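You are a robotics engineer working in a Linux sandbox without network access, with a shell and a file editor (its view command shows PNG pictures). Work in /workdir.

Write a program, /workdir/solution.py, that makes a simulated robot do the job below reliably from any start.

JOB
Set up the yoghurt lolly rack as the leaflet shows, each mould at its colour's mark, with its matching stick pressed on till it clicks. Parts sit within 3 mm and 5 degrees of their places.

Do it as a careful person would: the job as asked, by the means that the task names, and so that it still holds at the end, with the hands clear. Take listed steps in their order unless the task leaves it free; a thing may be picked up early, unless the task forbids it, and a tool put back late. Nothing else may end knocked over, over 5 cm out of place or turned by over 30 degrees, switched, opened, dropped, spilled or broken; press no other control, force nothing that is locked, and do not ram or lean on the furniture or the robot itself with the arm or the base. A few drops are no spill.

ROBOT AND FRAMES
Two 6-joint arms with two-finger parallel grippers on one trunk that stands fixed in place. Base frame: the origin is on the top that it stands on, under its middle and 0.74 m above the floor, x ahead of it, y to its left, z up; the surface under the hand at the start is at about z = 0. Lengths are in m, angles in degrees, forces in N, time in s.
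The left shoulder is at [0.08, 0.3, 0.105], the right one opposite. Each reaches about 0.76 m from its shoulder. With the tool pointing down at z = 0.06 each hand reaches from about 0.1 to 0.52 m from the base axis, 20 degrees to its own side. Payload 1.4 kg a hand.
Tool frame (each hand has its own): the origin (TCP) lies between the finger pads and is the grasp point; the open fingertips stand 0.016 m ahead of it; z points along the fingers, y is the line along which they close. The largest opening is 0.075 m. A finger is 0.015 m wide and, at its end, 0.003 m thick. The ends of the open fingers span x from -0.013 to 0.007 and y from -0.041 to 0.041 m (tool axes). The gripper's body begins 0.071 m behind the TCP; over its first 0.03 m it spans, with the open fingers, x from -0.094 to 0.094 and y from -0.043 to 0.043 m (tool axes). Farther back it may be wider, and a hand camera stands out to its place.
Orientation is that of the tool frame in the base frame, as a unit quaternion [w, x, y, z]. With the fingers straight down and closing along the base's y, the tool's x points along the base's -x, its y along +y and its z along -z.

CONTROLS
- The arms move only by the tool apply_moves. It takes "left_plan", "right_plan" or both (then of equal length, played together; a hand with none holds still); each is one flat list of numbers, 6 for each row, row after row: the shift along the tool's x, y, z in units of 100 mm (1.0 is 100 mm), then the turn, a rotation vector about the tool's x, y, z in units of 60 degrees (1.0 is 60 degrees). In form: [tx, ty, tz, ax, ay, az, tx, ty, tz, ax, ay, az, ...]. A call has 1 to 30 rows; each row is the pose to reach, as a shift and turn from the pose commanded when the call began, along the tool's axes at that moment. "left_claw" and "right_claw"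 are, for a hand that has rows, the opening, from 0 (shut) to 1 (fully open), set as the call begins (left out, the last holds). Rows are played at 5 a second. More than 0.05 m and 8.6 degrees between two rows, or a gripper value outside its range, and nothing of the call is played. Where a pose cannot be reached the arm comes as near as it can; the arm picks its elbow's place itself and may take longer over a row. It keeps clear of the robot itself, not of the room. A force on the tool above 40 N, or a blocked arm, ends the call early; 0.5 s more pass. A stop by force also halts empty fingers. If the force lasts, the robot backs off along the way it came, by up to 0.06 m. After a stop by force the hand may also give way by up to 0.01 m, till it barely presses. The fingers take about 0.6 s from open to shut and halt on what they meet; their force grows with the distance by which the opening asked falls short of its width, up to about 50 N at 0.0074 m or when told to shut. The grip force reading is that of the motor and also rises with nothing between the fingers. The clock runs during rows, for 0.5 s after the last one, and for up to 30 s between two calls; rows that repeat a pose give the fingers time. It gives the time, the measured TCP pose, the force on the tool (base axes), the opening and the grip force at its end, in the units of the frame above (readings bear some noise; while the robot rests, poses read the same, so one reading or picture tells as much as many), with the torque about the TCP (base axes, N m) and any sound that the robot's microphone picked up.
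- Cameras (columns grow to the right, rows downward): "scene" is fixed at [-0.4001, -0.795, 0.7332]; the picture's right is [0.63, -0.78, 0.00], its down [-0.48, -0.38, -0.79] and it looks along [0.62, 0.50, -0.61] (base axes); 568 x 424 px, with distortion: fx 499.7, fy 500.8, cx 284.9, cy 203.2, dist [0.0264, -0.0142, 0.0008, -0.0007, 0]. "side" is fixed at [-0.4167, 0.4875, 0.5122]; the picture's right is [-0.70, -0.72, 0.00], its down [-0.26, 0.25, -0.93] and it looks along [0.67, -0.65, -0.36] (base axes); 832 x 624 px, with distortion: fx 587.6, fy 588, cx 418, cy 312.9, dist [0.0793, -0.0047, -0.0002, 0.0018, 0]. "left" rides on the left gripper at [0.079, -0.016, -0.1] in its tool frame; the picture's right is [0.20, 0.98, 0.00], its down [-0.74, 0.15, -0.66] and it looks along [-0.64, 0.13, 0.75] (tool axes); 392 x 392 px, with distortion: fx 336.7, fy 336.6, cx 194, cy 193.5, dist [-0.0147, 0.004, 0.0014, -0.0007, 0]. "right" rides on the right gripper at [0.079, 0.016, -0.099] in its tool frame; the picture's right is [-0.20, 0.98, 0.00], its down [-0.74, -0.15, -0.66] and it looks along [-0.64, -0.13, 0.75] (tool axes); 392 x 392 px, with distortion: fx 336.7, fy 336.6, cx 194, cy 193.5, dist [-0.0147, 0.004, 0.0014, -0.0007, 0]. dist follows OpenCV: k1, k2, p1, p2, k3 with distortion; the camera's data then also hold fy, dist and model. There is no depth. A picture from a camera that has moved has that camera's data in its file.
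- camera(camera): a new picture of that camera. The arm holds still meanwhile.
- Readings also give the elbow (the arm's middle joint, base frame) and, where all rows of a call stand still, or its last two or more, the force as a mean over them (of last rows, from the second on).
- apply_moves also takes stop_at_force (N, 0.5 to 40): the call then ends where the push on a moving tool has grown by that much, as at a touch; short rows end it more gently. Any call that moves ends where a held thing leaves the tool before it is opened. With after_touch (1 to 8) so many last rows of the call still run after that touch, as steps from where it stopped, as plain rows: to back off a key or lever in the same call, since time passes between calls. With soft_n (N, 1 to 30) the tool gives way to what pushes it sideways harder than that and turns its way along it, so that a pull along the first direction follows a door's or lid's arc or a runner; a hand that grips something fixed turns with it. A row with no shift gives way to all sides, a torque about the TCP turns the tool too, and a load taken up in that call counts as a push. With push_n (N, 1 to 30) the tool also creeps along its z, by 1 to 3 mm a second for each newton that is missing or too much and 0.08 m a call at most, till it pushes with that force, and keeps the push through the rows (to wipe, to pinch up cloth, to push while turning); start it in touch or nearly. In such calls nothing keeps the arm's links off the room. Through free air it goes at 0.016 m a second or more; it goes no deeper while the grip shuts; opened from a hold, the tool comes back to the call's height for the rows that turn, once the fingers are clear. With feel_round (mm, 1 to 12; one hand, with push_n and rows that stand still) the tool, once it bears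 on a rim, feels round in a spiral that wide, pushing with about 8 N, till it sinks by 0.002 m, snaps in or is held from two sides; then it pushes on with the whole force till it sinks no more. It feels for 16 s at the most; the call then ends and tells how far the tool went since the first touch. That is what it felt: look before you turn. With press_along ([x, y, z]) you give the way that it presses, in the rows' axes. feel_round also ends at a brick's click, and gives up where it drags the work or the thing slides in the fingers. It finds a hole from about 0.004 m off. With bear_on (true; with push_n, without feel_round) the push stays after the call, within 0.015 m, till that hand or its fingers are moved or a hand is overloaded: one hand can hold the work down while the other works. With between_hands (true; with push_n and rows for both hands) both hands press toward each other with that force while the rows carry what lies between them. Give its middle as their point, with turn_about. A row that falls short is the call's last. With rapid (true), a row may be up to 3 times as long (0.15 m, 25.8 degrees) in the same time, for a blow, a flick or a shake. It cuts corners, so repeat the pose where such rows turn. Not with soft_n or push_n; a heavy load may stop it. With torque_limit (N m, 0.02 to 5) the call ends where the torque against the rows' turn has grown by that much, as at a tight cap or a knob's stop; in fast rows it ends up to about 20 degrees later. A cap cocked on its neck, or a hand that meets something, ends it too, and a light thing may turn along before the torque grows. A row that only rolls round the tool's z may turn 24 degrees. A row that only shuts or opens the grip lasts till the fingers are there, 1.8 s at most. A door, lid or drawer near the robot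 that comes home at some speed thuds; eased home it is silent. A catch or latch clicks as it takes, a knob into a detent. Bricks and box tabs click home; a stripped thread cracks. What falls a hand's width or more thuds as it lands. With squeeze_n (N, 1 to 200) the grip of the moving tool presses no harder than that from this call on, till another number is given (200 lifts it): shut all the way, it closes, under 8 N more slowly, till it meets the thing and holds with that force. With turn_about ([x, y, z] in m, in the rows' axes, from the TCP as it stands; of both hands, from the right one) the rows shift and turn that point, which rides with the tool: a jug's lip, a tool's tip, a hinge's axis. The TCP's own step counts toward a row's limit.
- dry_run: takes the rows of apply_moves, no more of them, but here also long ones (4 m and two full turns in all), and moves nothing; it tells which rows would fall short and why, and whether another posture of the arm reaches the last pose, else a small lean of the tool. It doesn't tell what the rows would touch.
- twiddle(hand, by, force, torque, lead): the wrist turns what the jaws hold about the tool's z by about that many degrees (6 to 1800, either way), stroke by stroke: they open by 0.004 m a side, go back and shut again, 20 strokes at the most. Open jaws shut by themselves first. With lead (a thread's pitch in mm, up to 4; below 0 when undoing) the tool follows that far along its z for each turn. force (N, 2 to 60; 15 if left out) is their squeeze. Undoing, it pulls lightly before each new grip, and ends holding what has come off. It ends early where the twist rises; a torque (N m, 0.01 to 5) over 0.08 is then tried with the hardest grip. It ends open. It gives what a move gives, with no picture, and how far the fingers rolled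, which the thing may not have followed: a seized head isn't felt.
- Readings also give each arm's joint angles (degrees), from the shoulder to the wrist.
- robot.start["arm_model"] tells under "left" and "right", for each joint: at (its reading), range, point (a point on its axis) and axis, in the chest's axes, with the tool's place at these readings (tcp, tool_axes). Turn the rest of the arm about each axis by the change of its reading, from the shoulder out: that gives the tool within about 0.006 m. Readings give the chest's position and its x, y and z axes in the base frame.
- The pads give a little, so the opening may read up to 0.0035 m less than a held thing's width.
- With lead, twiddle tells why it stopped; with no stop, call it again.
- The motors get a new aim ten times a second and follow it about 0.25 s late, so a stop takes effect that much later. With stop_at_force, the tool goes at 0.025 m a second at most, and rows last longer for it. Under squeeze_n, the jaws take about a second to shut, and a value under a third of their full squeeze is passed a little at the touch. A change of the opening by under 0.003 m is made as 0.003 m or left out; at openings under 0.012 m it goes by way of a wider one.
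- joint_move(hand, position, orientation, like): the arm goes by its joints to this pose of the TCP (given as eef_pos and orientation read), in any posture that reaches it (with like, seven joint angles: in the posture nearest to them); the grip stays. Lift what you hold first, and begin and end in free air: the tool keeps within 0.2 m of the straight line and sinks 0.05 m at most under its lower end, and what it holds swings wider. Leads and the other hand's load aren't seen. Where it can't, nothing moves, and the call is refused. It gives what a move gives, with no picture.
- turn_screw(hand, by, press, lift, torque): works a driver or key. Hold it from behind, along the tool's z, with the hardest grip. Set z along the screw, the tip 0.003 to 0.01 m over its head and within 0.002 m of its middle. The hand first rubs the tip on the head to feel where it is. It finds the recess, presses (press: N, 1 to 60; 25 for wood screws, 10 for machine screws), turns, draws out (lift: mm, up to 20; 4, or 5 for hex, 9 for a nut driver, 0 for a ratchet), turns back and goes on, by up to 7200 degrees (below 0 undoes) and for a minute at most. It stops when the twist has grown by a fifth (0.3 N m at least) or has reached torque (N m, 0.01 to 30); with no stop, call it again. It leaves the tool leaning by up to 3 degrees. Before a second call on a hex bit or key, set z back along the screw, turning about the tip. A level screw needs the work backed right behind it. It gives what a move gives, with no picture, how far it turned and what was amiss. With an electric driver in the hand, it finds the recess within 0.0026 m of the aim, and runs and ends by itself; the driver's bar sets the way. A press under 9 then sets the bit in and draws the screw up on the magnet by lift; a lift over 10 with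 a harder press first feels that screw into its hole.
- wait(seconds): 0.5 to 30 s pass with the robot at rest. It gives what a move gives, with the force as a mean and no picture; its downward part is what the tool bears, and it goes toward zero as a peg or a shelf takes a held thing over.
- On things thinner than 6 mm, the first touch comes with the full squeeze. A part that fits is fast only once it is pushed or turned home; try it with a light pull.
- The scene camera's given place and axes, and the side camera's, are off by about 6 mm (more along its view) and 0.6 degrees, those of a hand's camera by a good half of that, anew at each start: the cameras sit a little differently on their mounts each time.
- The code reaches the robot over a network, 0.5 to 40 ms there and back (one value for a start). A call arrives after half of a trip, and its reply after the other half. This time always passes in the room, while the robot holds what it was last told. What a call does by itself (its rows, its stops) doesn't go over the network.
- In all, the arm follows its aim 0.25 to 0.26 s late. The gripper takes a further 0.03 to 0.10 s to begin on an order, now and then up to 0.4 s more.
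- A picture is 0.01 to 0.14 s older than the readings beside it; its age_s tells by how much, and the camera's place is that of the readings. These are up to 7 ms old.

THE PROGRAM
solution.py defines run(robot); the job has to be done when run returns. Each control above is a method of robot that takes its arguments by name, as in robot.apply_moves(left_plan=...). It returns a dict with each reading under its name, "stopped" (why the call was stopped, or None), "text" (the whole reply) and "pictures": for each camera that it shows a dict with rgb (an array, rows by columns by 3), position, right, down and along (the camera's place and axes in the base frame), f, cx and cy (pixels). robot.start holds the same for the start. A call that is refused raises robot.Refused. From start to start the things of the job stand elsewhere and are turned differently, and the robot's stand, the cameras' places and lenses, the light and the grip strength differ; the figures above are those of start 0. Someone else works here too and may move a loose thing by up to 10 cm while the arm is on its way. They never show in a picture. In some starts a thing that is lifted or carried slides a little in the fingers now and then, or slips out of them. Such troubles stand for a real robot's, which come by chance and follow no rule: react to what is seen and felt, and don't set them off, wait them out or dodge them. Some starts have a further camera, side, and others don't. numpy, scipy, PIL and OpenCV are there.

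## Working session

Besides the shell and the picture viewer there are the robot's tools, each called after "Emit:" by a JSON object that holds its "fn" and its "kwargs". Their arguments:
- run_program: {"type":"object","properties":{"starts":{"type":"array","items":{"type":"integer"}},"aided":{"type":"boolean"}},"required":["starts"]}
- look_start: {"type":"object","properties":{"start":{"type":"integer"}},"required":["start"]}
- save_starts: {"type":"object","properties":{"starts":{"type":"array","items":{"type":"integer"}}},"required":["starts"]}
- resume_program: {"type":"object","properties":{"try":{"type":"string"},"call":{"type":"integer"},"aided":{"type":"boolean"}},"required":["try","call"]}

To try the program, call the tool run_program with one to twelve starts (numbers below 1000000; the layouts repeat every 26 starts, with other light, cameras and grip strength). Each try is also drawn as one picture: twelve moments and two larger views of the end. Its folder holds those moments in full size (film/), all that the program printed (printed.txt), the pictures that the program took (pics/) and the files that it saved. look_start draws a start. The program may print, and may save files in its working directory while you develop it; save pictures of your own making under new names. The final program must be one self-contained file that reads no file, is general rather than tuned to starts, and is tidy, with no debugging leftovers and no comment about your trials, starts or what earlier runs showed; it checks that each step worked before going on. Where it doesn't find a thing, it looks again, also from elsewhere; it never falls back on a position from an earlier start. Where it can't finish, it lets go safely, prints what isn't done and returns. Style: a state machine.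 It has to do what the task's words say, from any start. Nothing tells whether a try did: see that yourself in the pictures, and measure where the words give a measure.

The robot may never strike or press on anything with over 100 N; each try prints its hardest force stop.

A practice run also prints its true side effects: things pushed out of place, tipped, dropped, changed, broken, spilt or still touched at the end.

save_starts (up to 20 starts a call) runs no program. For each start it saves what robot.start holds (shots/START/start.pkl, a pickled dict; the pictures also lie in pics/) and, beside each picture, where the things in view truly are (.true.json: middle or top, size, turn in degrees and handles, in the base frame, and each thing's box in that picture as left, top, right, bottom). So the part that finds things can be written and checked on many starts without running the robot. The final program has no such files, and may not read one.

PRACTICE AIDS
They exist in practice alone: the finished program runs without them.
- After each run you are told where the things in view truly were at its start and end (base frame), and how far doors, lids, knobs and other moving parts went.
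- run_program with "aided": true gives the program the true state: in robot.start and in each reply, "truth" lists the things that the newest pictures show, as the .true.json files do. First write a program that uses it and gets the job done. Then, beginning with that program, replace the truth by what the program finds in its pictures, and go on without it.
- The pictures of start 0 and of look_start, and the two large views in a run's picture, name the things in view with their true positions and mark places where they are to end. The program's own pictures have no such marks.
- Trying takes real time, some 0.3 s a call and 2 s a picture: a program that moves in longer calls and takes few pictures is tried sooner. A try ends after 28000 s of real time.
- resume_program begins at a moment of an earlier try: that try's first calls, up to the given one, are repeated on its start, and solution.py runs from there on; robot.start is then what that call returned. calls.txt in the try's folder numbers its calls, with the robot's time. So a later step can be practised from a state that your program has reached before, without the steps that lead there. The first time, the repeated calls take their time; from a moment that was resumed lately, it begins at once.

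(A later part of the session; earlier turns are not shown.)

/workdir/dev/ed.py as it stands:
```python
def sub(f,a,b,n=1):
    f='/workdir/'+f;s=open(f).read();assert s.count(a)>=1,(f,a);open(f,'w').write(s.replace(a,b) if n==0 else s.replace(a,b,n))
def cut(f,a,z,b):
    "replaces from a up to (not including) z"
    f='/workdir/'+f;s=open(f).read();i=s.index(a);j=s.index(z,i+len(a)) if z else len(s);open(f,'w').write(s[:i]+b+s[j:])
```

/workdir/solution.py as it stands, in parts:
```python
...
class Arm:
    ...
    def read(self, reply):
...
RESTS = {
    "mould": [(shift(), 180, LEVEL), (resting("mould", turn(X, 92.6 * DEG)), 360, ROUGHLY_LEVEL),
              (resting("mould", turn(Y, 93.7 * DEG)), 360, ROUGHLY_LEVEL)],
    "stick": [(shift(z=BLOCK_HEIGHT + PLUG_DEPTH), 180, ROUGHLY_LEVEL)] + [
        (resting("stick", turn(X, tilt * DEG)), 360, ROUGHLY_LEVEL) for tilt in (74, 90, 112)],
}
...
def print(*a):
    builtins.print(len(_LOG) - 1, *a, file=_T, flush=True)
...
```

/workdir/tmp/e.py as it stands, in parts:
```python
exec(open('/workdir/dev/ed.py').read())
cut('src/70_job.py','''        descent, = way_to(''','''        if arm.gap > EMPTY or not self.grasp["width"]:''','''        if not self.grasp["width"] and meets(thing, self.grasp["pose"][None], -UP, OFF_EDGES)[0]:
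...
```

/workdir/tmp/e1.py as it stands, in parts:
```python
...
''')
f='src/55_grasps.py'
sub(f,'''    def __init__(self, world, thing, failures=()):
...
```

```bash
cd /workdir && cat src/50_paths.py src/60_motion.py
```

```text
# --------------------------------------------------------------------------
# Room to move in, paths through it, and postures to look from.
# --------------------------------------------------------------------------

HOME = np.array([0, -30, 98, 78, 0, 0]) * DEG  # drawn in, high up
PARKED = np.array([(swing, *shape, 0, 0) for swing in range(-125, 126, 25)
                   for shape in ((-30, 98, 78), (-48, 118, 70), (-15, 45, 70), (15, 50, 70))]) * DEG
JOINT_REACH = np.array([0.4, 0.5, 0.4, 0.25, 0.18, 0.1])  # how far each joint swings the hand
TABLE = box((6000, 6000, 100), (0, 0, -50))
ROOMY = 30 * MM  # clearances are not measured beyond this
MARGIN = 15 * MM  # what a path keeps from all things, except near its ends
WRIST_AHEAD = 30 * MM  # of the first axis, on which the arm cannot be steered
UPPER_ARM_RADIUS = 40 * MM
TALLEST_PART = 0.105  # what stands on the table stays below this
FENCE = 0.245  # an arm stays this near to its foot until the leaflet and the wall are known


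def swollen(boxes):
    return [(pose, half, radius + MARGIN) for pose, half, radius in boxes]


class Space:
    """The clearance of an arm with this opening, and with a load (balls in the tool's axes).

    Room to the other arm counts only half, except at a handover; if the arm is `alone`, it is left out.
    """

    def __init__(self, world, arm, gap, load=None, but=(), more=(), alone=False):
        self.arm, self.fenced, other = arm, world.leaflet.place is None, world.other(arm)
        pole_and_wall = STAND[1:] + ([] if self.fenced else world.leaflet.boxes()[2:])
        shunned, boxes = [], world.boxes(but, arm) + [TABLE, *more] + swollen(pole_and_wall)
        if other.offering:
            boxes += other.boxes()
        elif not alone:
            shunned = swollen(other.boxes() + (other.held.boxes() if other.held else []))
        boxes += [(arm.foot @ pose, half, radius) for pose, half, radius in FOOT]
        self.boxes, self.weights = Boxes(shunned + boxes), np.repeat((0.5, 1), (len(shunned), len(boxes)))
        self.bodies = arm.bodies(gap) + ([] if load is None else [(6, load)])
        self.floor = -1.0

    def clearance(self, q):
        if len(q) > 800:
            return np.concatenate([self.clearance(half) for half in np.array_split(q, 2)])
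        frames = self.arm.frames(q)
        room = np.minimum(ROOMY, (inverse(frames[0]) @ frames[4])[:, X, 3] - WRIST_AHEAD)
        for link, balls in self.bodies:
            middle = balls[:, :3].mean(0)
            extent = (np.linalg.norm(balls[:, :3] - middle, axis=1) + balls[:, 3]).max()
            points, radii = apply(frames[link], balls[:, :3]), balls[:, 3]
            near = self.boxes.distances(points.mean(1)) < extent + ROOMY / self.weights[:, None]
            near[-len(FOOT):] &= link > 1
            chosen, postures = np.nonzero(near)
            gaps = (self.boxes.distances(points[postures], chosen) - radii).min(1)
            np.minimum.at(room, postures, gaps * self.weights[chosen])
            if link == 6:
                room = np.minimum(room, beside_upper_arm(frames, balls) - UPPER_ARM_RADIUS)
                room = np.minimum(room, (points[..., 2] - radii).min(1) - self.floor)
            if self.fenced:
                out = np.linalg.norm(points[..., :2] - self.arm.foot[:2, 3], axis=-1) + radii
                room = np.minimum(room, FENCE + 0.015 - out.max(1))
        return room

    def lowest(self, q):
        """The height of the lowest point of the hand and its load."""
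        pose = self.arm.pose(q)
        return np.min([(apply(pose, balls[:, :3])[..., 2] - balls[:, 3]).min(-1)
                       for link, balls in self.bodies if link == 6], 0)

    def free(self, a, b, margin):
        """Whether the straight way between two postures keeps a margin, which is a function of them."""
        line = postures_along([a, b], 0.012)
        return all((self.clearance(part) > margin(part)).all() for part in (line[2::5], line) if len(part))

    def path(self, start, goal):
        """Postures from start to goal, above the parts and roomy if that can be done; None if there are none."""
        ends = np.array([start, goal])
        room, floor = self.clearance(ends) - 1.5 * MM, min(TALLEST_PART, self.lowest(ends).min() - MARGIN - 3 * MM)
        if room[1] < -6.5 * MM:
            return None
        found = None
        for self.floor, widening, most in ((floor, 0.15, MARGIN), (-1.0, 0.15, MARGIN), (-1.0, 0.02, MARGIN / 3)):
            known = {}

            def margin(q):
                return np.minimum(most, (room + widening * travel(q[:, None], ends)).min(1))

            def passable(a, b):
                key = a.tobytes() + b.tobytes()
                if key not in known:
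                    known[key] = self.free(a, b, margin)
                return known[key]

            likely = (route for route in likely_routes(start, goal) if all(map(passable, route, route[1:])))
            found = found or next(likely, None) or explore(start, goal, passable)
        return found

    def hover(self, pose, height):
        """A roomy posture about this far above or behind a pose, from which it is a short way in."""
        outward = np.arctan2(*(pose[:2, 3] - self.arm.foot[:2, 3])[::-1])
        at = flat(*pose[:2, 3], outward, pose[2, 3])
        poses = np.array([shift(z=height * share * up) @ at @ turn(Y, -lean * DEG) @ inverse(at)
                          @ pose @ shift(z=-height * share * (1 - up))
                          for share in (1, 0.6, 0.3) for lean in (0, 8, 18) for up in (1, 0.5, 0)])
        goal, _ = self.arm.angles(pose)
        q, possible = self.arm.angles(poses)
        room = np.where(possible, self.clearance(q), -1)
        margin = min(self.clearance(goal[None])[0] - 1.5 * MM, 5 * MM)
        for index in np.argsort(-np.minimum(room, 18 * MM) + np.arange(len(q)) * 1e-4):
            if room[index] > margin and self.free(q[index], goal, lambda _: margin):
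                return q[index]
        return goal

    def aside(self, pose):
        """The roomiest posture a hand's width to the side of a pose."""
        poses = np.array([shift(z=up) @ pose @ shift(y=side) for up in (0, 0.04) for side in (0.08, -0.08)] + [pose])
        q, possible = self.arm.angles(poses)
        return q[np.where(possible, np.minimum(self.clearance(q), MARGIN), -1).argmax()]


def travel(a, b):
    """About how far the hand goes between two postures."""
    return np.linalg.norm((a - b) * JOINT_REACH, axis=-1)


def postures_along(route, step):
    return np.vstack([np.linspace(a, b, int(travel(a, b) / step) + 2) for a, b in zip(route, route[1:])])


def likely_routes(start, goal):
    """The straight way and those that draw the arm in, the shortest first."""
    ups = [[end + share * np.r_[0, HOME[1:4] - end[1:4], 0, 0] for share in (0.15, 0.4, 1)]
           + [np.r_[end[0], HOME[1:]]] for end in (start, goal)]
    vias = [[]] + [[via] for via in ups[0] + ups[1]] + [[a, b] for a in ups[0] for b in ups[1]]
    return sorted(([start, *via, goal] for via in vias), key=lambda route: sum(map(travel, route, route[1:])))


def explore(start, goal, passable):
    """Grows a tree of postures from either end till they meet; returns the route, cut short, or None."""
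    middle, trees = (start + goal + np.r_[start[0] + goal[0], 2 * HOME[1:]]) / 4, ([[start]], [[goal]])
    aims = np.clip(np.random.default_rng(0).normal(middle, 0.6, (300, 6)), LOWER_LIMITS, UPPER_LIMITS)
    for index, aim in enumerate(aims):
        tree, other = trees[index % 2], trees[1 - index % 2]
        branch = tree[travel(np.array([branch[-1] for branch in tree]), aim).argmin()]
        q = branch[-1] + (aim - branch[-1]) * min(1, (0.15, 0.08, 0.03)[index % 3] / travel(branch[-1], aim))
        if not passable(branch[-1], q):
            continue
        tree.append(branch + [q])
        meeting = other[travel(np.array([branch[-1] for branch in other]), q).argmin()]
        if passable(q, meeting[-1]):
            return cut_short((tree[-1] + meeting[::-1])[::-1 if index % 2 else 1], passable)
    return None


def cut_short(route, passable):
    if len(route) < 3:
        return route
    farthest = next((index for index in range(len(route) - 1, 1, -1) if passable(route[0], route[index])), 1)
    return route[:1] + cut_short(route[farthest:], passable)


class Outlooks:
    """Many postures of an arm from which its camera looks at the table."""

    def __init__(self, world, arm):
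        random = np.random.default_rng(1)
        q = random.uniform(LOWER_LIMITS, UPPER_LIMITS, (150000, 6))
        q[:, 1] = random.uniform(-55, 55, len(q)) * DEG
        q[:, 3] = random.uniform(115, 200, len(q)) * DEG - q[:, 1] - q[:, 2]
        q = q[np.abs(q[:, 3]) < UPPER_LIMITS[3]]
        cameras = arm.ideal_pose(q) @ arm.given_mount
        q = q[(cameras[:, 2, 2] < -0.5) & (cameras[:, 2, 3] > 0.17)]
        self.fenced = q[Space(world, arm, OPEN, alone=True).clearance(q) > 15 * MM]
        self.free = np.vstack([self.fenced[:1000], q[:5000]])

    @staticmethod
    def quality(view, cameras, points):
        """How well each camera pose would show each point, from 0 to 1, if nothing is in between."""
        seen = apply(inverse(cameras), points)
        pixels, distance = view.project(seen), np.linalg.norm(seen, axis=-1)
        clear = cv2.distanceTransform(np.pad(~view.covered, 1).astype(np.uint8), cv2.DIST_L2, 3)[1:-1, 1:-1]
        around = clear[view.index(pixels)] * distance / view.focal[0] * (seen[..., 2] > 0.08)
        steep = (cameras[:, None, 2, 3] - points[:, 2]) / distance
        return ramp(around, 0.015, 0.05) * ramp(distance, 1.0, 0.25) * ramp(steep, 0.25, 0.75)


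# --------------------------------------------------------------------------
# Moving the arms and taking pictures.
# --------------------------------------------------------------------------

ROW_SHIFT, ROW_TURN, MOST_ROWS = 0.04, 7 * DEG, 30
ARMS_APART, ARMS_CLOSE = 0.1, 0.06
LIGHT_PUSH, MOST_FRICTION = 4, 14  # N


class Trouble(Exception):
    """A step did not go as planned."""


class NoWay(Trouble):
    """An arm cannot get to a posture."""


def check_free(arm, reply):
    """Makes sure that a move through free air has met nothing."""
    if reply["stopped"] or "leant on" in reply["text"] or np.linalg.norm(arm.force) > MOST_FRICTION:
        raise Trouble(f"the {arm.side} arm was stopped: {reply['stopped'] or 'it met something'}")


class Driver:
    def __init__(self, robot, world):
        self.robot, self.world = robot, world
        self.outlooks = {arm: Outlooks(world, arm) for arm in world.arms}
        self.latest = {}  # each arm's newest view
        self.clicked = False  # a push fit has been heard to snap

    def play(self, arm, poses, **options):
        """Plays rows that lead through these poses, given as the motors would read them."""
        rows = [to_twist(inverse(arm.reading) @ pose) for pose in poses]
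        plan = [float(number) for row in rows for number in np.r_[row[3:] * 10, row[:3] / (60 * DEG)]]
        reply = self.robot.apply_moves(**{arm.side + "_plan": plan}, **options)
        arm.read(reply)
        return self.listen(reply)

    def listen(self, reply):
        self.clicked |= any(sound in str(reply.get("heard")) for sound in ("snap", "click"))
        return reply

    def grip(self, arm, gap, squeeze=200):
        return self.play(arm, [arm.reading] * 2, squeeze_n=squeeze,
                         **{arm.side + "_claw": float(min(gap / OPEN, 1))})

    def follow(self, arm, route, pace=1.0):
        """Moves through these postures, easing in and out of each."""
        poses = []
        for a, b in zip(route, route[1:]):
            fine = arm.ideal_pose(np.linspace(a, b, 25))
            lengths = np.r_[0, np.cumsum([max(np.divide(difference(*pair), (ROW_SHIFT, ROW_TURN))) + 1e-9
                                          for pair in zip(fine, fine[1:])])]
            steps = np.r_[0.5, np.ones(int(lengths[-1] / pace)), 0.5]
            shares = np.interp(np.cumsum(steps) / steps.sum(), lengths / lengths[-1], np.linspace(0, 1, 25))
            poses += list(arm.ideal_pose(a + shares[:, None] * (b - a)))
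        poses.append(poses[-1])
        for first in range(0, len(poses), MOST_ROWS):
            if first:
                arm.reading = poses[first - 1]
            check_free(arm, self.play(arm, poses[first:first + MOST_ROWS]))

    def space(self, arm, **options):
        load = load_of(arm.held, arm.held.grip) if arm.held else None
        return Space(self.world, arm, arm.gap, load, **options)

    def go(self, arm, q):
        """Goes to a posture by a clear path, for which the other arm may have to make way."""
        other = self.world.other(arm)
        if travel(arm.q, q) < 2 * MM:
            return
        route = self.space(arm, alone=True).path(arm.q, q)
        if route and not other.offering and not self.make_way(other, postures_along(route, 0.05)):
            route = self.space(arm).path(arm.q, q)
            print("tight way", bool(route), self.space(arm).clearance(np.array([arm.q, q])) / MM)  # DEV
        if not route:
            raise NoWay(f"no way for the {arm.side} arm")
        self.follow(arm, route, 0.7 if arm.held else 1.0)
        if exceeds(arm.pose(), arm.pose(q), 0.05, 20 * DEG):
            raise NoWay(f"the {arm.side} arm fell short")

    def make_way(self, arm, route):
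        """Takes an arm out of the other's route; returns whether it is then well clear."""
        other, space = self.world.other(arm), self.space(arm)
        postures = np.vstack([arm.q, PARKED[space.clearance(PARKED) > MARGIN]])
        apart = arm.distances(postures, other, route)
        for index in np.argsort(0.02 * travel(postures, arm.q) - np.minimum(apart, ARMS_APART))[:5]:
            if index == 0:
                break
            way = space.path(arm.q, postures[index])
            if way:
                self.follow(arm, way)
                return apart[index] > ARMS_CLOSE
        return apart[0] > ARMS_CLOSE

    def park(self, arm):
        """Draws an arm in and turns it a little away from the other, if there is a way."""
        postures = PARKED[self.space(arm).clearance(PARKED) > MARGIN]
        aim = np.r_[np.sign(arm.foot[1, 3]) * 25 * DEG, HOME[1:]]
        for index in np.argsort(travel(postures, aim))[:3]:
            with contextlib.suppress(NoWay):
                return self.go(arm, postures[index])

    def rise(self, arm):
        """Gains some room above the parts."""
        space = self.space(arm)
        lacking = TALLEST_PART + 0.09 - space.lowest(arm.q[None])[0]
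        if lacking > 0.02:
            self.follow(arm, [arm.q, space.hover(arm.pose(), min(lacking, 0.09))], 0.7)

    def withdraw(self, arm, gap):
        """Opens the hand, and draws it back from what was between the fingers."""
        self.grip(arm, gap)
        self.slide(arm, arm.pose() @ shift(z=-APPROACH))

    def slide(self, arm, pose, step=8 * MM, **options):
        """Moves the tool straight to a pose near by."""
        here = arm.pose()
        distance, angle = difference(here, pose)
        count = min(int(max(distance / step, angle / (3 * DEG))) + 1, MOST_ROWS - 1)
        q, _ = arm.angles(np.array([between(here, pose, share) for share in np.arange(count + 1) / count]), 3)
        q = np.vstack([q[1:], q[-1]]) + arm.q - q[0]
        reply = self.play(arm, arm.ideal_pose(q), **options)
        arm.strain = arm.strain + q[-1] - arm.q
        return reply

    def bear_down(self, arm, most):
        """Lowers the tool in short steps till it presses lightly."""
        start = arm.pose()
        for depth in np.arange(2 * MM, most, 2 * MM):
            self.slide(arm, shift(z=-depth) @ start)
            if arm.force[Z] > LIGHT_PUSH:
                break

    def relax(self, arm):
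        """Takes back the strain, so that the hand rests on what it has pressed."""
        self.play(arm, arm.ideal_pose(arm.q - np.outer([0.25, 0.5, 0.75, 1, 1], arm.strain)))

    def settle(self, arm, pose, tolerance=0.7 * MM):
        """Slides to a pose in free air, and corrects for the joints' friction."""
        for _ in range(4):
            distance, angle = difference(arm.pose(), pose)
            if distance < tolerance and angle < tolerance / 0.12:
                break
            check_free(arm, self.slide(arm, pose))

    def look(self, arm):
        """Takes a picture, and fits all known things that it should show."""
        world = self.world
        view = world.add_view(self.listen(self.robot.camera(camera=arm.side))["pictures"][arm.side], arm)
        arm.q, arm.reading = view.q, arm.ideal_pose(view.q)
        self.latest[arm] = view
        world.update(view)
        return view

    def shown(self, view, camera, points, blockers):
        """How well a camera in this pose shows each of the points; a hidden one counts for little."""
        quality = Outlooks.quality(view, camera[None], points)[0]
        return quality * np.where(Boxes(blockers).hide(camera[:3, 3], points), 0.2, 1)

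    def look_at(self, arms, points, needs, but=()):
        """Takes the picture that shows the needed points best; returns it and how well it does."""
        room, options = self.world.boxes(but), []
        wanted = np.argsort(-needs * (1 + np.random.default_rng(0).random(len(needs))))[:160]
        for arm in arms:
            q = self.outlooks[arm].free if self.world.leaflet.place else self.outlooks[arm].fenced
            cameras = arm.pose(q) @ arm.mount
            effort = 1 + 0.7 * travel(q, arm.q)
            gains = Outlooks.quality(self.latest[arm], cameras, points[wanted]) @ needs[wanted] / effort
            order, space, other = np.argsort(-gains)[:1500], self.space(arm, alone=True), self.world.other(arm)
            order = order[(space.clearance(q[order]) > MARGIN) & (space.lowest(q[order]) > TALLEST_PART + 0.02)
                          & (arm.distances(q[order], other, other.q[None]) > ARMS_APART)]
            blockers = room + other.boxes()
            options += [(self.shown(self.latest[arm], cameras[index], points, blockers) @ needs / effort[index],
                         arm, q[index]) for index in order[:30]]
        for _, arm, q in best_of(options, 8):
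            try:
                self.go(arm, q)
            except NoWay:
                continue
            view = self.look(arm)
            return view, self.shown(view, view.pose, points, room + view.arm_boxes)
        raise Trouble("no posture to look from")
```

```bash
cd /workdir && cat > final.sh <<'EOF'
cd /workdir && cat src/*.py | grep -v "# DEV" > solution.py && python -m py_compile solution.py && python dev/lint.py | tail -3
awk 'length > 120 {print FILENAME": "FNR": "length}' solution.py
grep -n "print(\|open(\|truth\|pickle\|import " solution.py
wc -l solution.py
EOF
sh final.sh; cat dev/summ.py | head -60
```

```text
unused globals ['SLOT', 'UPRIGHT', '_']
unused members []
unknown self attrs []
solution.py: 1656: 121
8:import contextlib
9:import itertools
11:import cv2
12:import numpy as np
2257:                print(f"{state.__name__}: {trouble}")
2690:        print("Not done: " + ", ".join(undone) if undone else "The rack is set up.")
2694 solution.py
exec(open('/workdir/dev/lib.py').read())
import re,collections
for run in sys.argv[1:]:
    L=raw_log(run);lines=open(f'/workdir/runs/{run}/trace.txt').read().splitlines()
    heard=[(i,str(r.get('heard'))) for i,(n,k,r) in enumerate(L) if r.get('heard')]
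    print('==',run,'t=%d'%L[-1][2].get('time_s',0),'calls',len(L),'heard',' '.join(f'{i}:{h}' for i,h in heard))
    st=collections.Counter(re.sub(r'[\d.]+','#',str(r.get('stopped')))[:50] for n,k,r in L if r.get('stopped'))
    mf=max((np.linalg.norm(r[s+'_contact_force']),i) for i,(n,k,r) in enumerate(L) for s in('left','right') if s+'_contact_force' in r)
    print('   stops',dict(st),'max force %.0f at %d'%mf)
    for l in lines:
        if re.match(r'\d+ (\w+: |in hand search|Not done|Traceback|> ease|> loosen)',l) or re.search(r'rests .* False \w+$',l) and False:print('  ',l[:140])
    seq=[]
    for l in lines:
        m=re.match(r'(\d+) (\w+) (\w+) rests (.*) (\w+) (\w+) (\w+)$',l)
        if m:seq.append(f"{m[1]}{m[2][:2]}{m[3][0].upper()}{'' if m[6]=='True' else '-'}")
        m=re.match(r'(\d+) plate rests',l)
        if m:seq.append(m[1]+'P')
    print('  ',' '.join(seq))
```

```bash
cd /workdir && cat src/30_vision.py src/40_world.py
```

```text
# --------------------------------------------------------------------------
# Pictures, and the fitting of a part's edges to one of them.
# --------------------------------------------------------------------------

# Hue from, hue to (degrees) and least saturation, with the table's colour as white.
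HUES = {"pink": (-50, -8, 0.24), "orange": (35, 64, 0.22), "yellow": (66, 105, 0.26),
        "brown": (-6, 35, 0.15), "blue": (-155, -100, 0.2), "wood": (34, 62, 0.14)}
CHANNELS = {name: index for index, name in enumerate([*HUES, "light", "dark"])}
TABLE_CHROMA = (0.05, 0.17)
GRIPPER_ROW = 0.83  # the share of a picture's rows that the gripper's body leaves free


def table_colour(image):
    logs = np.log(image + 6)
    plain = np.linalg.norm(logs[..., :2] - logs[..., 1:] - TABLE_CHROMA, axis=-1) < 0.2
    pixels = image[plain & (image[..., 1] > 70)]
    return np.median(pixels[::7], 0) if len(pixels) > 500 else np.array([137, 130, 109])


class View:
    """A picture of a hand's camera, with the state of the arm that took it."""

    def __init__(self, picture, arm, arm_boxes):
        self.arm, self.gap, self.sweep = arm, arm.gap, arm.sweep
        self.arm_boxes = arm_boxes  # what may hide things: the other arm, and its own upper arm
        self.q = arm.ideal_angles(camera_pose(picture) @ inverse(arm.given_mount), arm.q[0])
        self.loads = arm.loads(self.q)
        self.focal = np.array([picture["f"], picture.get("fy", picture["f"])])
        self.centre = np.array([picture["cx"], picture["cy"]])
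        self.size = np.array(picture["rgb"].shape[1::-1])
        matrix = np.r_[np.c_[np.diag(self.focal), self.centre], [(0, 0, 1)]]
        maps = cv2.initUndistortRectifyMap(matrix, np.array(picture.get("dist", np.zeros(5)), float),
                                           None, matrix, tuple(map(int, self.size)), cv2.CV_32FC1)
        image = cv2.remap(picture["rgb"].astype(np.float32), *maps, cv2.INTER_CUBIC,
                          borderMode=cv2.BORDER_REPLICATE)
        self.image = cv2.GaussianBlur(np.maximum(image, 0), (0, 0), 0.6)
        self.sightings, self.weight = [], 1.0
        self.refresh()
        self.features = self.measure_features()

    def refresh(self):
        self.pose, self.jacobian = self.arm.camera_jacobian(self.q, self.sweep, self.loads)

    def forget_picture(self):
        self.image = self.features = self.brighter_than_wood = None

    def measure_features(self):
        """For each channel, how much each pixel belongs to it."""
        image = cv2.GaussianBlur(self.image, (0, 0), 0.5)
        image /= table_colour(image)
        red, green = np.moveaxis(image[..., :2] - image[..., 1:], -1, 0)
        hue, saturation = np.arctan2(green, red) / DEG, np.hypot(red, green) / (image.max(-1) + 0.1)
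        maps = [ramp(hue, low - 4, low + 4) * ramp(hue, high + 4, high - 4)
                * ramp(saturation, 0.75 * least, 1.2 * least) for low, high, least in HUES.values()]
        self.brighter_than_wood = np.maximum(ramp(saturation, 0.3, 0.45), ramp(np.hypot(red, green), 0.3, 0.42))
        light = 4 * np.log(self.image.mean(-1) + 10)
        return np.array(maps + [light, -light], np.float32)

    def discount_wood(self, mask):
        """Where wood may show, it takes a stronger colour to count as orange."""
        orange, where = self.features[CHANNELS["orange"]], cv2.dilate(mask, np.ones((9, 9), np.uint8)) > 0
        orange[where] = np.minimum(orange, self.brighter_than_wood)[where]

    def cover_gripper(self):
        covered = np.zeros(self.size[::-1], np.uint8)
        for piece in finger_pieces(self.gap):
            fill(covered, self.project(apply(inverse(self.arm.mount), piece)))
        self.covered = cv2.dilate(covered, np.ones((7, 7), np.uint8)) > 0
        self.covered[int(GRIPPER_ROW * self.size[1]):] = True

    def project(self, points):
        return points[..., :2] / np.maximum(points[..., 2:], 0.01) * self.focal + self.centre

    def on_level(self, pixel, height):
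        """The point at this height above the table that shows at this pixel."""
        ray = self.pose[:3, :3] @ np.r_[(pixel - self.centre) / self.focal, 1]
        return self.pose[:3, 3] + ray * (height - self.pose[2, 3]) / min(ray[2], -0.05)

    def inside(self, pixels):
        return ((pixels > 3) & (pixels < self.size - 4)).all(-1)

    def index(self, pixels):
        pixels = np.clip(pixels + 0.5, 0, self.size - 1).astype(int)
        return pixels[..., 1], pixels[..., 0]

    def shows(self, pixels):
        return self.inside(pixels) & ~self.covered[self.index(pixels)]

    def evidence(self, pixels, normals, channels):
        """How well the picture has an edge at each pixel, from -1 to 1."""
        inner = self.features[(channels, *self.index(pixels - 2 * normals))]
        outer = self.features[(channels, *self.index(pixels + 2 * normals))]
        return np.clip(inner - outer, -1, 1)

    def find_edges(self, pixels, normals, channels, reach, lenient):
        """How far along each normal the edge lies, and whether there is one; if lenient, any sharp one will do."""
        steps = np.arange(-reach - 2.5, reach + 2.6, 0.5)
        lines = (pixels[:, None] + steps[:, None] * normals[:, None]).astype(np.float32)
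        rows = lines + np.c_[0 * channels, channels * self.size[1]].astype(np.float32)[:, None]
        profile = cv2.remap(self.features.reshape(-1, self.size[0]), rows, None, cv2.INTER_LINEAR)
        sums, middle = np.cumsum(profile, 1), np.arange(5, len(steps) - 5)
        drop = (sums[:, middle - 1] - sums[:, middle - 5] - sums[:, middle + 4] + sums[:, middle]) / 4
        colours = cv2.remap(self.image, lines, None, cv2.INTER_CUBIC)
        slope = np.linalg.norm(np.gradient(colours, axis=1), axis=2)
        if lenient:
            drop = ramp(slope[:, middle], 0.5, 2) * np.maximum(drop, 0.35 * ramp(slope[:, middle], 1.5, 3))
        best = (np.sqrt(np.maximum(drop, 0)) * np.exp(-0.4 * (steps[middle] / reach) ** 2)).argmax(1)
        each = np.arange(len(pixels))
        around = slope[each[:, None], middle[best, None] + np.arange(-4, 5)]
        peaks = around[:, 1:-1] * (around[:, 1:-1] >= np.maximum(around[:, :-2], around[:, 2:]))
        peak, sharp = peaks.argmax(1), peaks.any(1)
        before, top, after = (around[each, peak + k] for k in range(3))
        fraction = np.clip((before - after) / np.minimum(before - 2 * top + after, -1e-6), -1, 1)
        found = (drop[each, best] > 0.3) & (around.max(1) > 1.2)
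        return steps[middle[best]] + sharp * (0.5 * (peak - 3) + 0.25 * fraction), found


def fill(mask, pixels):
    hull = cv2.convexHull(np.round(np.clip(pixels, -2000, 2000) * 16).astype(np.int32))
    cv2.fillConvexPoly(mask, hull, 1, shift=4)


def shadow(view, pose, pieces, corner=0, scale=1.0, shape=None):
    """The pixels that these pieces cover, in a scaled part of the picture."""
    mask = np.zeros(view.size[::-1] if shape is None else shape, np.uint8)
    for piece in pieces:
        seen = apply(inverse(view.pose) @ pose, piece)
        if seen[:, 2].max() > 0.03 and seen[:, 2].min() > 0:
            fill(mask, (view.project(seen) - corner + 0.5) * scale - 0.5)
    return mask


class Outline:
    """The outer edge of some convex pieces that stand out in one channel."""

    def __init__(self, pieces, channel):
        self.pieces, self.channel = pieces, CHANNELS[channel]
        self.corners = np.vstack(pieces)

    def trace(self, view, pose):
        """Points of the edge in the part's axes, with normals in the picture and channels."""
        hulls = []
        for piece in self.pieces:
            seen = apply(pose, piece)
            pixels = view.project(seen)
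            order = cv2.convexHull(pixels.astype(np.float32), returnPoints=False).ravel()
            sides = np.roll(pixels[order], -1, 0) - pixels[order]
            hulls.append((piece[order], seen[order, 2], pixels[order], sides, unit(sides[:, ::-1] * [1, -1])))
        ends = [np.r_[0, np.cumsum(np.linalg.norm(hull[3], axis=1))] for hull in hulls]
        spacing = max(2.5, sum(end[-1] for end in ends) / 300)
        points, normals = [], []
        for hull, end in zip(hulls, ends):
            corners, depths, pixels, sides, outward = hull
            along = np.arange(spacing / 2, end[-1], spacing)
            side = np.searchsorted(end, along) - 1
            share, following = (along - end[side]) / np.diff(end)[side], (side + 1) % len(corners)
            beside = pixels[side] + share[:, None] * sides[side] + 1.5 * outward[side]
            free = np.ones(len(side), bool)
            for other in hulls:
                if other is not hull:
                    free &= (beside @ other[4].T - (other[2] * other[4]).sum(1)).max(1) > 0.5
            share = share * depths[side] / (share * depths[side] + (1 - share) * depths[following])
            points.append((corners[side] + share[:, None] * (corners[following] - corners[side]))[free])
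            normals.append(outward[side][free])
        points = np.vstack(points)
        return points, np.vstack(normals), np.full(len(points), self.channel)


class Drawing:
    """Level edges of a part. An edge above a wall moves to its foot where the wall shows."""

    def __init__(self, edges):
        edges = np.vstack(edges)
        self.corners, self.outward = edges[:, :3], edges[:, 3:6]
        self.walls, self.channels = edges[:, 6], edges[:, 7].astype(int)

    def trace(self, view, pose):
        eye = inverse(pose)[:3, 3]
        points = self.corners.copy()
        points[:, 2] -= self.walls * (((eye - points) * self.outward).sum(1) > 0)
        pixels = view.project(apply(pose, points))
        along = view.project(apply(pose, points + 1e-4 * self.outward[:, [1, 0, 2]] * [1, -1, 0])) - pixels
        return points, unit(along[:, ::-1] * [1, -1]), self.channels


class MouldOutline(Outline):
    """A mould's outline and the inner edge of its rim, of which only the near side stands out at a slant."""

    def __init__(self, colour):
        super().__init__(PIECES["mould"], colour)
        self.rim = Drawing([edge_loop(43.6, 22.4, 4.9, (0, 0, 84.6), "light", True, spacing=2.5)])

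    def trace(self, view, pose):
        eye = unit(inverse(pose)[:3, 3] - (0, 0, MOULD_HEIGHT))
        clear = (eye[Z] > 0.65) | (eye[Z] > 0.15) & (self.rim.outward @ eye < -0.2)
        return [np.concatenate([outer, inner[clear]])
                for outer, inner in zip(super().trace(view, pose), self.rim.trace(view, pose))]


def edge_loop(length, width, radius, centre, channel, hole=False, wall=0.0, spacing=4.0):
    """Rows of a Drawing round a rectangle; the channel is strong on the side of the material."""
    corners = ring(length, width, radius, 0, 5) / MM
    sides = np.roll(corners, -1, 0) - corners
    ends = np.r_[0, np.cumsum(np.linalg.norm(sides, axis=1))]
    along = np.arange(spacing / 2, ends[-1], spacing)
    side = np.searchsorted(ends, along) - 1
    direction = unit(sides[side])
    points = (corners[side] + (along - ends[side])[:, None] * direction + centre) * MM
    outward = direction[:, [1, 0, 2]] * [1, -1, 0] * (-1 if hole else 1)
    return np.c_[points, outward, np.full((len(side), 2), (wall * MM, CHANNELS[channel]))]


def plate_drawing():
    rim = edge_loop(374, 57.8, 0, (0, 0, 8), "light", spacing=6)
    edges = [rim[(rim[:, 4] < 0.5) | (np.abs(rim[:, 0]) > 160 * MM)]]
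    edges += [edge_loop(9.1, 9.1, 4.55, (x, 0, 8), "light", True, spacing=3) for x in (-174, 174)]
    for index, colour in enumerate(COLOURS):
        x = (index - 2) * PITCH / MM
        mark = edge_loop(52, 11.8, 0, (x, 21.65, 8), colour, spacing=3)
        edges += [edge_loop(45.8, 25.7, 5, (x, 0, 8), "light", True), mark[mark[:, 4] < 0.5]]
    return Drawing(edges)


def base_drawing():
    top, wall = 14, 14 - POCKET_FLOOR / MM
    return Drawing([edge_loop(320, 40, 0, (0, 0, top), "dark", wall=wall, spacing=6)] + [
        edge_loop(41, 22.2, 5, (k * PITCH / MM, 0, top), "dark", True, wall) for k in range(-2, 3)])


def model_of(kind, colour):
    if colour:
        return MouldOutline(colour) if kind == "mould" else Outline(PIECES[kind], colour)
    if kind == "block":
        return Outline([np.vstack([ring(150, 190, 0, z, 1) for z in (0, 56)])], "wood")
    if kind == "leaflet":
        return Outline([apply(SHEET, ring(420, 297, 0, 0, 1))], "light")
    return {"plate": plate_drawing, "base": base_drawing, "rest": lambda: None}[kind]()


def pixel_motion(view, pose, points):
    """How the pixels of these points move with a twist of the part (points x 2 x 6)."""
    seen = apply(pose, points)
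    depth = np.maximum(seen[:, 2, None, None], 0.01)
    slopes = (pose[:2, :3] - seen[:, :2, None] / depth * pose[2, :3]) * view.focal[:, None] / depth
    return np.concatenate([cross(points[:, None], slopes), slopes], -1)


class Fit:
    """A model's pose in a camera's axes, fitted from a guess with this covariance.

    `count` of its edge points should show (`showing` is their share of all), and
    `share` of those do; `root` weighs a twist away from the fitted pose. No edge is
    expected behind the `blockers`, nor against the pixels that are `alike` in colour.
    """

    def __init__(self, view, model, guess, covariance, blockers=None, alike=None, lenient=False):
        self.view, self.model, self.blockers, self.alike, self.lenient = view, model, blockers, alike, lenient
        self.guess, self.pose, self.covariance = guess, guess, covariance
        self.count, self.share, self.showing, self.surprise = 0, 0.0, 0.0, 0.0
        if self.trace():
            reach = self.search()
            for reach in [r for r in (9, 6) if r <= reach] + [4, 3, 2, 2]:
                if not self.step(reach):
                    break

    def trace(self):
        view, corners = self.view, apply(self.pose, self.model.corners)
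        pixels = view.project(corners[corners[:, 2] > 0.03])
        if not len(pixels) or (pixels.max(0) < 0).any() or (pixels.min(0) > view.size).any():
            return False
        points, normals, channels = self.model.trace(view, self.pose)
        pixels = view.project(apply(self.pose, points))
        shown = view.inside(pixels) & (apply(self.pose, points)[:, 2] > 0.03)
        if self.blockers is not None:
            shown &= view.shows(pixels + 2 * normals) & view.shows(pixels - 2 * normals)
            shown &= ~self.blockers.hide(view.pose[:3, 3], apply(view.pose @ self.pose, points))
            shown &= self.alike[view.index(pixels + 3 * normals)] == 0
        else:
            shown &= pixels[:, 1] < 0.75 * view.size[1]
        self.count, self.showing, self.share = shown.sum(), shown.sum() / max(len(shown), 1), 0.0
        self.pixels, self.normals, self.channels = pixels[shown], normals[shown], channels[shown]
        self.motion = pixel_motion(view, self.pose, points[shown])
        return self.count >= 16

    def search(self):
        """Slides the edges over the picture; returns how far off they may still be."""
< truncated lines 289-401 >
...   def shown_in(self, view):
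        return self.fit is not None and self.fit.view is view

    def seen_in(self, view):
        """Its pose as this view shows it, or else as all views do."""
        return self.fit.room_pose() if self.shown_in(view) else self.pose

    def boxes(self, pose=None, shapes=BOXES):
        pose = self.pose if pose is None else pose
        return [(pose @ part, half, radius) for part, half, radius in shapes[self.kind]]


class World:
    def __init__(self, start):
        self.arms = [Arm(side, start) for side in ("left", "right")]
        self.plate, self.base, self.rest, self.block, self.leaflet = (
            Thing(kind) for kind in ("plate", "base", "rest", "block", "leaflet"))
        self.moulds = [Thing("mould", colour) for colour in COLOURS]
        self.sticks = [Thing("stick", colour) for colour in COLOURS]
        self.things = [self.plate, self.base, self.rest, self.block, self.leaflet,
                       *self.moulds, *self.sticks]
        for index, arm in enumerate(self.arms):
            arm.columns = np.arange(ERROR_COUNT) + index * ERROR_COUNT
        self.views, self.places = [], []
        self.covariance = np.diag(np.tile(ERROR_SPREAD, 2) ** 2)

    def begin_afresh(self):
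        """Forgets all places, and what they have told of the arms; the pictures are kept."""
        self.places = []
        for thing in self.things:
            thing.place = thing.fit = None
        for view in self.views:
            view.sightings = [sighting for sighting in view.sightings if sighting[0] is None]
        self.adjust(3)

    def put(self, thing, pose, doubt, fit=None):
        """Gives a thing a new place, near this pose and as the fit shows it."""
        former, thing.place, thing.fit, thing.misses = thing.place, Place(pose, doubt), None, 0
        thing.place.columns = len(self.covariance) + np.arange(6)
        self.places.append(thing.place)
        self.covariance = np.pad(self.covariance, (0, 6))
        self.covariance[-6:, -6:] = np.diag(np.minimum(doubt, spread(4, 5)) ** 2)
        if fit:
            thing.place.pose, thing.fit = fit.room_pose(), fit
            self.record(fit, thing.place)
            self.adjust(2)
        if thing is self.plate and thing.fitted:  # the rack moves as a whole
            for part in [self.base] + [part for part in self.moulds + self.sticks if part.fitted]:
                self.put(part, thing.pose @ inverse(former.pose) @ part.pose, JUST_PUT)

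    def support_of(self, thing):
        if thing.kind == "stick":
            return self.moulds[COLOURS.index(thing.colour)]
        return self.plate if thing.kind == "mould" else self.base

    def goals(self, thing):
        """The poses in which a part sits as the leaflet shows."""
        support = self.support_of(thing)
        support = self.goals(support)[0] if thing.clicked else support.pose
        if thing.kind == "plate":
            goal = support @ shift(z=PLATE_ON_POSTS)
            return [goal if goal[:3, X] @ self.leaflet.pose[:3, X] > 0 else goal @ HALF_TURN]
        goal = support @ (shift(z=MOULD_HEIGHT) if thing.kind == "stick"
                          else shift(SLOTS[thing.colour], 0, POCKET_FLOOR - PLATE_ON_POSTS))
        return [goal, goal @ HALF_TURN]

    def nearest_goal(self, thing):
        return min(self.goals(thing), key=lambda goal: difference(goal, thing.pose)[1])

    def buried(self, thing):
        """Whether a thing is mostly hidden by the part that has been put on it."""
        return any((part.fitted or part.clicked) and self.support_of(part) is thing
                   for part in (self.plate, *self.sticks))

    def other(self, arm):
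        return self.arms[arm is self.arms[0]]

    def take(self, thing, arm, grasp, grip):
        arm.held, thing.holder, thing.grasp, thing.place = thing, arm, grasp, None
        thing.grip, thing.fit, thing.misses, thing.fitted, arm.offering = grip, None, 0, False, None

    def let_go(self, thing, pose, doubt=JUST_PUT, fit=None):
        thing.holder.held, thing.holder = None, None
        self.put(thing, pose, doubt, fit)

    def hold_out(self, thing, view):
        """From now on a held part counts as resting in the air, where this view shows it."""
        thing.holder.offering = thing.grasp, thing.grip
        self.let_go(thing, thing.pose, PUSHED, thing.fit if thing.shown_in(view) else None)

    def aim_error(self, view):
        """How far off the direction of a view may be."""
        slopes, columns = view.jacobian[:3], view.arm.columns
        return np.sqrt(np.trace(slopes @ self.covariance[np.ix_(columns, columns)] @ slopes.T))

    def on_table(self, points):
        depth = apply(inverse(self.leaflet.pose), points)[..., 1] if self.leaflet.place else 0
        return (depth < 0.22) & (depth > -0.65) & self.within_reach(points[..., :2], 0.85)

    def promise(self, points):
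        """How likely a thing is to lie at each of these points: most of all in the open, near the rack."""
        if not self.leaflet.place:
            return np.ones(len(points))
        furniture = [part for thing in (self.leaflet, self.block) if thing.place for part in thing.boxes()]
        free = Boxes(furniture).distances(points).min(0) > 0
        nearness = ramp(np.linalg.norm(points - self.rest.pose[:3, 3], axis=1), 0.75, 0.5)
        return self.on_table(points) * (0.05 + 0.95 * free * nearness)

    def within_reach(self, spots, reach):
        return np.min([np.linalg.norm(spots - arm.foot[:2, 3], axis=-1) for arm in self.arms], 0) < reach

    def boxes(self, but=(), mover=None):
        """The room's furniture, the robot's stand, and all things at rest."""
        boxes = STAND + [(arm.foot @ pose, half, radius) for arm in self.arms if arm is not mover
                         for pose, half, radius in FOOT]
        return boxes + [part for thing in self.things if thing.place and thing not in but
                        for part in thing.boxes()]

    def blockers(self, view, thing):
        but = (thing, self.rest, self.base) if thing is self.plate else (thing,)
        held = view.arm.held.boxes() if view.arm.held not in (None, thing) else []
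        return Boxes(self.boxes(but) + held + view.arm_boxes)

    def slopes(self, view, pose):
        """How a pose in the view changes with the camera's twist and with that of its place."""
        return -adjoint(inverse(pose) @ view.pose), adjoint(inverse(rotation_of(pose)))

    def fit_at(self, view, thing, pose, doubt=None):
        """Fits a thing at its place or, given a doubt, at a pose that is only supposed."""
        by_camera, by_place = self.slopes(view, pose)
        slopes, columns = by_camera @ view.jacobian, view.arm.columns
        if doubt is None:
            slopes, columns, doubt = np.c_[slopes, by_place], np.r_[columns, thing.place.columns], NUDGE
        covariance = (slopes @ self.covariance[np.ix_(columns, columns)] @ slopes.T
                      + by_camera * PICTURE_NOISE ** 2 @ by_camera.T + by_place * doubt ** 2 @ by_place.T)
        return Fit(view, thing.model, inverse(view.pose) @ pose, covariance,
                   self.blockers(view, thing), self.coloured(view, thing.colour, thing))

    def coloured(self, view, colour, but=None):
        """The pixels in which the known things of a colour should show."""
        mask = np.zeros(view.size[::-1], np.uint8)
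        for thing in self.things:
            if colour and thing is not but and (thing.holder or thing.place and not thing.lost):
                pieces = MARKS[colour] if thing is self.plate else PIECES[thing.kind] if thing.colour == colour else []
                mask |= shadow(view, thing.pose, pieces) if pieces else 0
        return mask

    def fit_held(self, view, thing, grip, doubt):
        slopes = adjoint(inverse(grip))
        return Fit(view, thing.model, inverse(view.arm.mount) @ grip, slopes * doubt ** 2 @ slopes.T,
                   self.blockers(view, thing), self.coloured(view, thing.colour, thing), bool(thing.colour))

    def sight_held(self, view, thing):
        """Fits the thing in the hand that took the picture, supposing no more slip than it takes."""
        *fits, slipped = (self.fit_held(view, thing, thing.grip, doubt) for doubt in HOLDS[thing.fit is None:])
        best = max(fit.share for fit in fits)
        fit = next((fit for fit in fits if fit.good(max(best - 0.12, 0.45))), fits[-1])
        if slipped.good(max(0.7, fit.share + 0.2) if fit.good(0.45) else 0.6):
            fit = slipped
        thing.misses = int(fit.absent() and slipped.absent())
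        if fit.good(0.6 if fit.lenient else 0.5):
            thing.fit, thing.grip = fit, view.arm.mount @ fit.pose
        return fit

    def add_view(self, picture, arm):
        view = View(picture, arm, self.other(arm).boxes() + arm.boxes()[:len(LINK_BALLS[0][1])])
        earlier = [other for other in self.views if other.arm is arm and abs(other.gap - view.gap) < 0.02]
        self.views.append(view)
        for old in self.views[:-PICTURES_KEPT]:
            old.forget_picture()
        if arm.held is None and len(earlier) < 4:
            columns, slopes = arm.columns[MOUNT], adjoint(arm.mount)
            covariance = slopes @ self.covariance[np.ix_(columns, columns)] @ slopes.T
            fit = Fit(view, Outline(finger_pieces(view.gap), "dark"), inverse(arm.mount),
                      covariance + np.diag(spread(0.3, 0.5) ** 2))
            if fit.good(0.45):
                self.record(fit, None)
                self.adjust()
        view.cover_gripper()
        self.mask_wood(view)
        return view

    def mask_wood(self, view):
        for thing in (self.block, self.rest):
            if thing.place:
                view.discount_wood(shadow(view, shift(), [corners_of(part) for part in thing.boxes()]))

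    def record(self, fit, place):
        """Keeps a fit of the thing at this place, or of the fingers, for the adjustment."""
        noise = FIT_NOISE * (1 if place else 3)
        blur = np.eye(6) + fit.root[:, :6] * noise ** 2 @ fit.root[:, :6].T
        root = np.linalg.solve(np.linalg.cholesky(blur), fit.root)
        fit.view.sightings.append((place, inverse(fit.pose), root))
        fit.view.weight = None

    def sight(self, view, thing):
        """Looks for a thing at its place; returns the fit, good or not."""
        fit = self.fit_at(view, thing, thing.place.pose)
        scrap = not thing.colour and fit.showing < 0.25 and self.aim_error(view) > ROUGH_AIM  # may match any edge
        if fit.good() and not scrap and not any(place is thing.place for place, _, _ in view.sightings):
            self.record(fit, thing.place)
            thing.fit, thing.misses = fit, 0
        return fit

    def update(self, view):
        """Fits the things that a new view should show."""
        if view.arm.held:
            self.sight_held(view, view.arm.held)
        fits = {}
        for thing in self.things:
            if thing.place and thing.model and not self.buried(thing):
                fits[thing] = self.sight(view, thing)
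                if fits[thing].good() and self.aim_error(view) > ROUGH_AIM:
                    self.adjust(2)
        for thing, fit in fits.items():
            if not fit.good(0.7) and not self.follow(view, thing, fit):
                thing.misses += fit.absent()
        if view.sightings:
            self.adjust()

    def follow(self, view, thing, fit):
        """Moves a thing to where a close view shows it far better than at its place."""
        awaited = view.arm.held and self.support_of(view.arm.held) is thing
        if thing is self.leaflet or thing.colour and thing.fitted and not awaited:
            return False
        if thing is self.plate and any(part.fitted and part.shown_in(view) for part in self.moulds + self.sticks):
            return False
        if fit.count < 50 or fit.pose[2, 3] > 0.35 or self.aim_error(view) > 0.4 * DEG:
            return False
        on_the_level = thing.place.doubt is LEVEL or thing is self.plate and thing.fitted
        doubt = LEVEL if on_the_level else PUSHED
        wider = self.fit_at(view, thing, thing.pose, np.minimum(doubt, PUSHED))
        better = wider.good(max(0.75, fit.share + 0.25 if fit.surprise < 5 else 0)) and wider.count >= 50
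        if better:
            view.sightings = [sighting for sighting in view.sightings if sighting[0] is not thing.place]
            self.put(thing, thing.pose, doubt, wider)
        return better

    def equations(self, view):
        """A view's whitened misfits, their slopes, and the unknowns that these belong to."""
        count = len(view.sightings)
        misfits, slopes = np.zeros(6 * count), np.zeros((6 * count, ERROR_COUNT + 6 * count))
        shared, columns = np.zeros((6 * count, 6)), [view.arm.columns]
        for index, (place, back, root) in enumerate(view.sightings):
            rows = slice(6 * index, 6 * index + 6)
            if place:
                by_camera, by_place = self.slopes(view, place.pose)
                pose, shared[rows] = inverse(view.pose) @ place.pose, root[:, :6] @ by_camera
                slopes[rows, :ERROR_COUNT] = shared[rows] @ view.jacobian
                slopes[rows, ERROR_COUNT + rows.start:][:, :6] = root[:, :6] @ by_place
            else:
                pose = inverse(view.arm.mount)
                slopes[rows, MOUNT] = -root[:, :6] @ adjoint(view.arm.mount)
            columns.append(place.columns if place else np.full(6, -1))
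            misfits[rows] = root @ np.r_[to_twist(back @ pose), 1]
        whiten = np.linalg.inv(np.linalg.cholesky(np.eye(6 * count) + shared * PICTURE_NOISE ** 2 @ shared.T))
        columns = np.concatenate(columns)
        return whiten @ misfits, whiten @ slopes[:, columns >= 0], columns[columns >= 0]

    def adjust(self, rounds=1):
        doubts = np.concatenate([ERROR_SPREAD] * 2 + [place.doubt for place in self.places])
        for _ in range(rounds):
            drifts = [arm.errors - USUAL_ERRORS for arm in self.arms] + [p.drift() for p in self.places]
            normal, gradient = np.diag(doubts ** -2.0), np.concatenate(drifts) / doubts ** 2
            for view in self.views:
                if view.sightings:
                    misfits, slopes, columns = self.equations(view)
                    view.weight = 1 / (1 + np.mean(misfits ** 2) / 4) if view.weight else 1.0
                    normal[np.ix_(columns, columns)] += view.weight * slopes.T @ slopes
                    gradient[columns] += view.weight * slopes.T @ misfits
            self.covariance = np.linalg.inv(normal)
            step = -self.covariance @ gradient
            for arm in self.arms:
                arm.set_errors(arm.errors + step[arm.columns])
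            for place in self.places:
                place.pose = shift(*place.pose[:3, 3]) @ from_twist(step[place.columns]) @ rotation_of(place.pose)
            for view in self.views:
                view.refresh()
```

```bash
cd /workdir && sed -n 1650,1660p solution.py; grep -n "SLOT\b\|UPRIGHT" solution.py | head
```

```text
APPROACH = 30 * MM  # the straight way in to a grasp, and out of it
OPEN_BY, RELEASE_BY = 14 * MM, 7 * MM
STOPOVER_COST, HANDOVER_COST = 3.0, 3.0
SKEWS = [0] + [6] * 3 + [12] * 8 + [18] * 24  # degrees, for the rounds of a search for a pick
INSERTION = {"plate": 24 * MM, "mould": 59 * MM, "stick": 61 * MM}
TIPPING = {"plate": 0, "mould": 6 * DEG, "stick": 14 * DEG}  # at the most, before it goes in
STOPOVERS = {"mould": [rest for rest, _, _ in RESTS["mould"][:2]], "stick": [rest for rest, _, _ in RESTS["stick"][1:3]]}
ACROSS, ALONG, UPRIGHT = shift(), turn(Z, np.pi / 2), turn(X, np.pi / 2)  # how the jaws close

# The tool's pose in a part's axes, the width between the pads, a cost, whether the grasp
# is fit to put the part into the rack, and how askew the jaws come at it for want of room.
1657:ACROSS, ALONG, UPRIGHT = shift(), turn(Z, np.pi / 2), turn(X, np.pi / 2)  # how the jaws close
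1689:        *[grasps((x, 0, -1.4), UPRIGHT, 10, [3], 2) for x in (-18, 18)]]),
2225:SLOT = shift(z=40 * MM)
2229:    "mould": [SLOT @ turn(X, 2.2 * DEG * y) @ turn(Y, 3 * DEG * x) @ inverse(SLOT) for x, y in AROUND],
```

```bash
cd /workdir && python - <<'EOF'
exec(open('/workdir/dev/ed.py').read())
sub('src/55_grasps.py','''STOPOVERS = {"mould": [rest for rest, _, _ in RESTS["mould"][:2]], "stick": [rest for rest, _, _ in RESTS["stick"][1:3]]}''','''STOPOVERS = {"mould": [rest for rest, _, _ in RESTS["mould"][:2]],
             "stick": [rest for rest, _, _ in RESTS["stick"][1:3]]}''')
EOF
sh final.sh; cp solution.py tmp/final_030.py; rm -rf src_030; cp -r src src_030
```

```text
unused globals ['SLOT', 'UPRIGHT', '_']
unused members []
unknown self attrs []
8:import contextlib
9:import itertools
11:import cv2
12:import numpy as np
2258:                print(f"{state.__name__}: {trouble}")
2691:        print("Not done: " + ", ".join(undone) if undone else "The rack is set up.")
2695 solution.py
```

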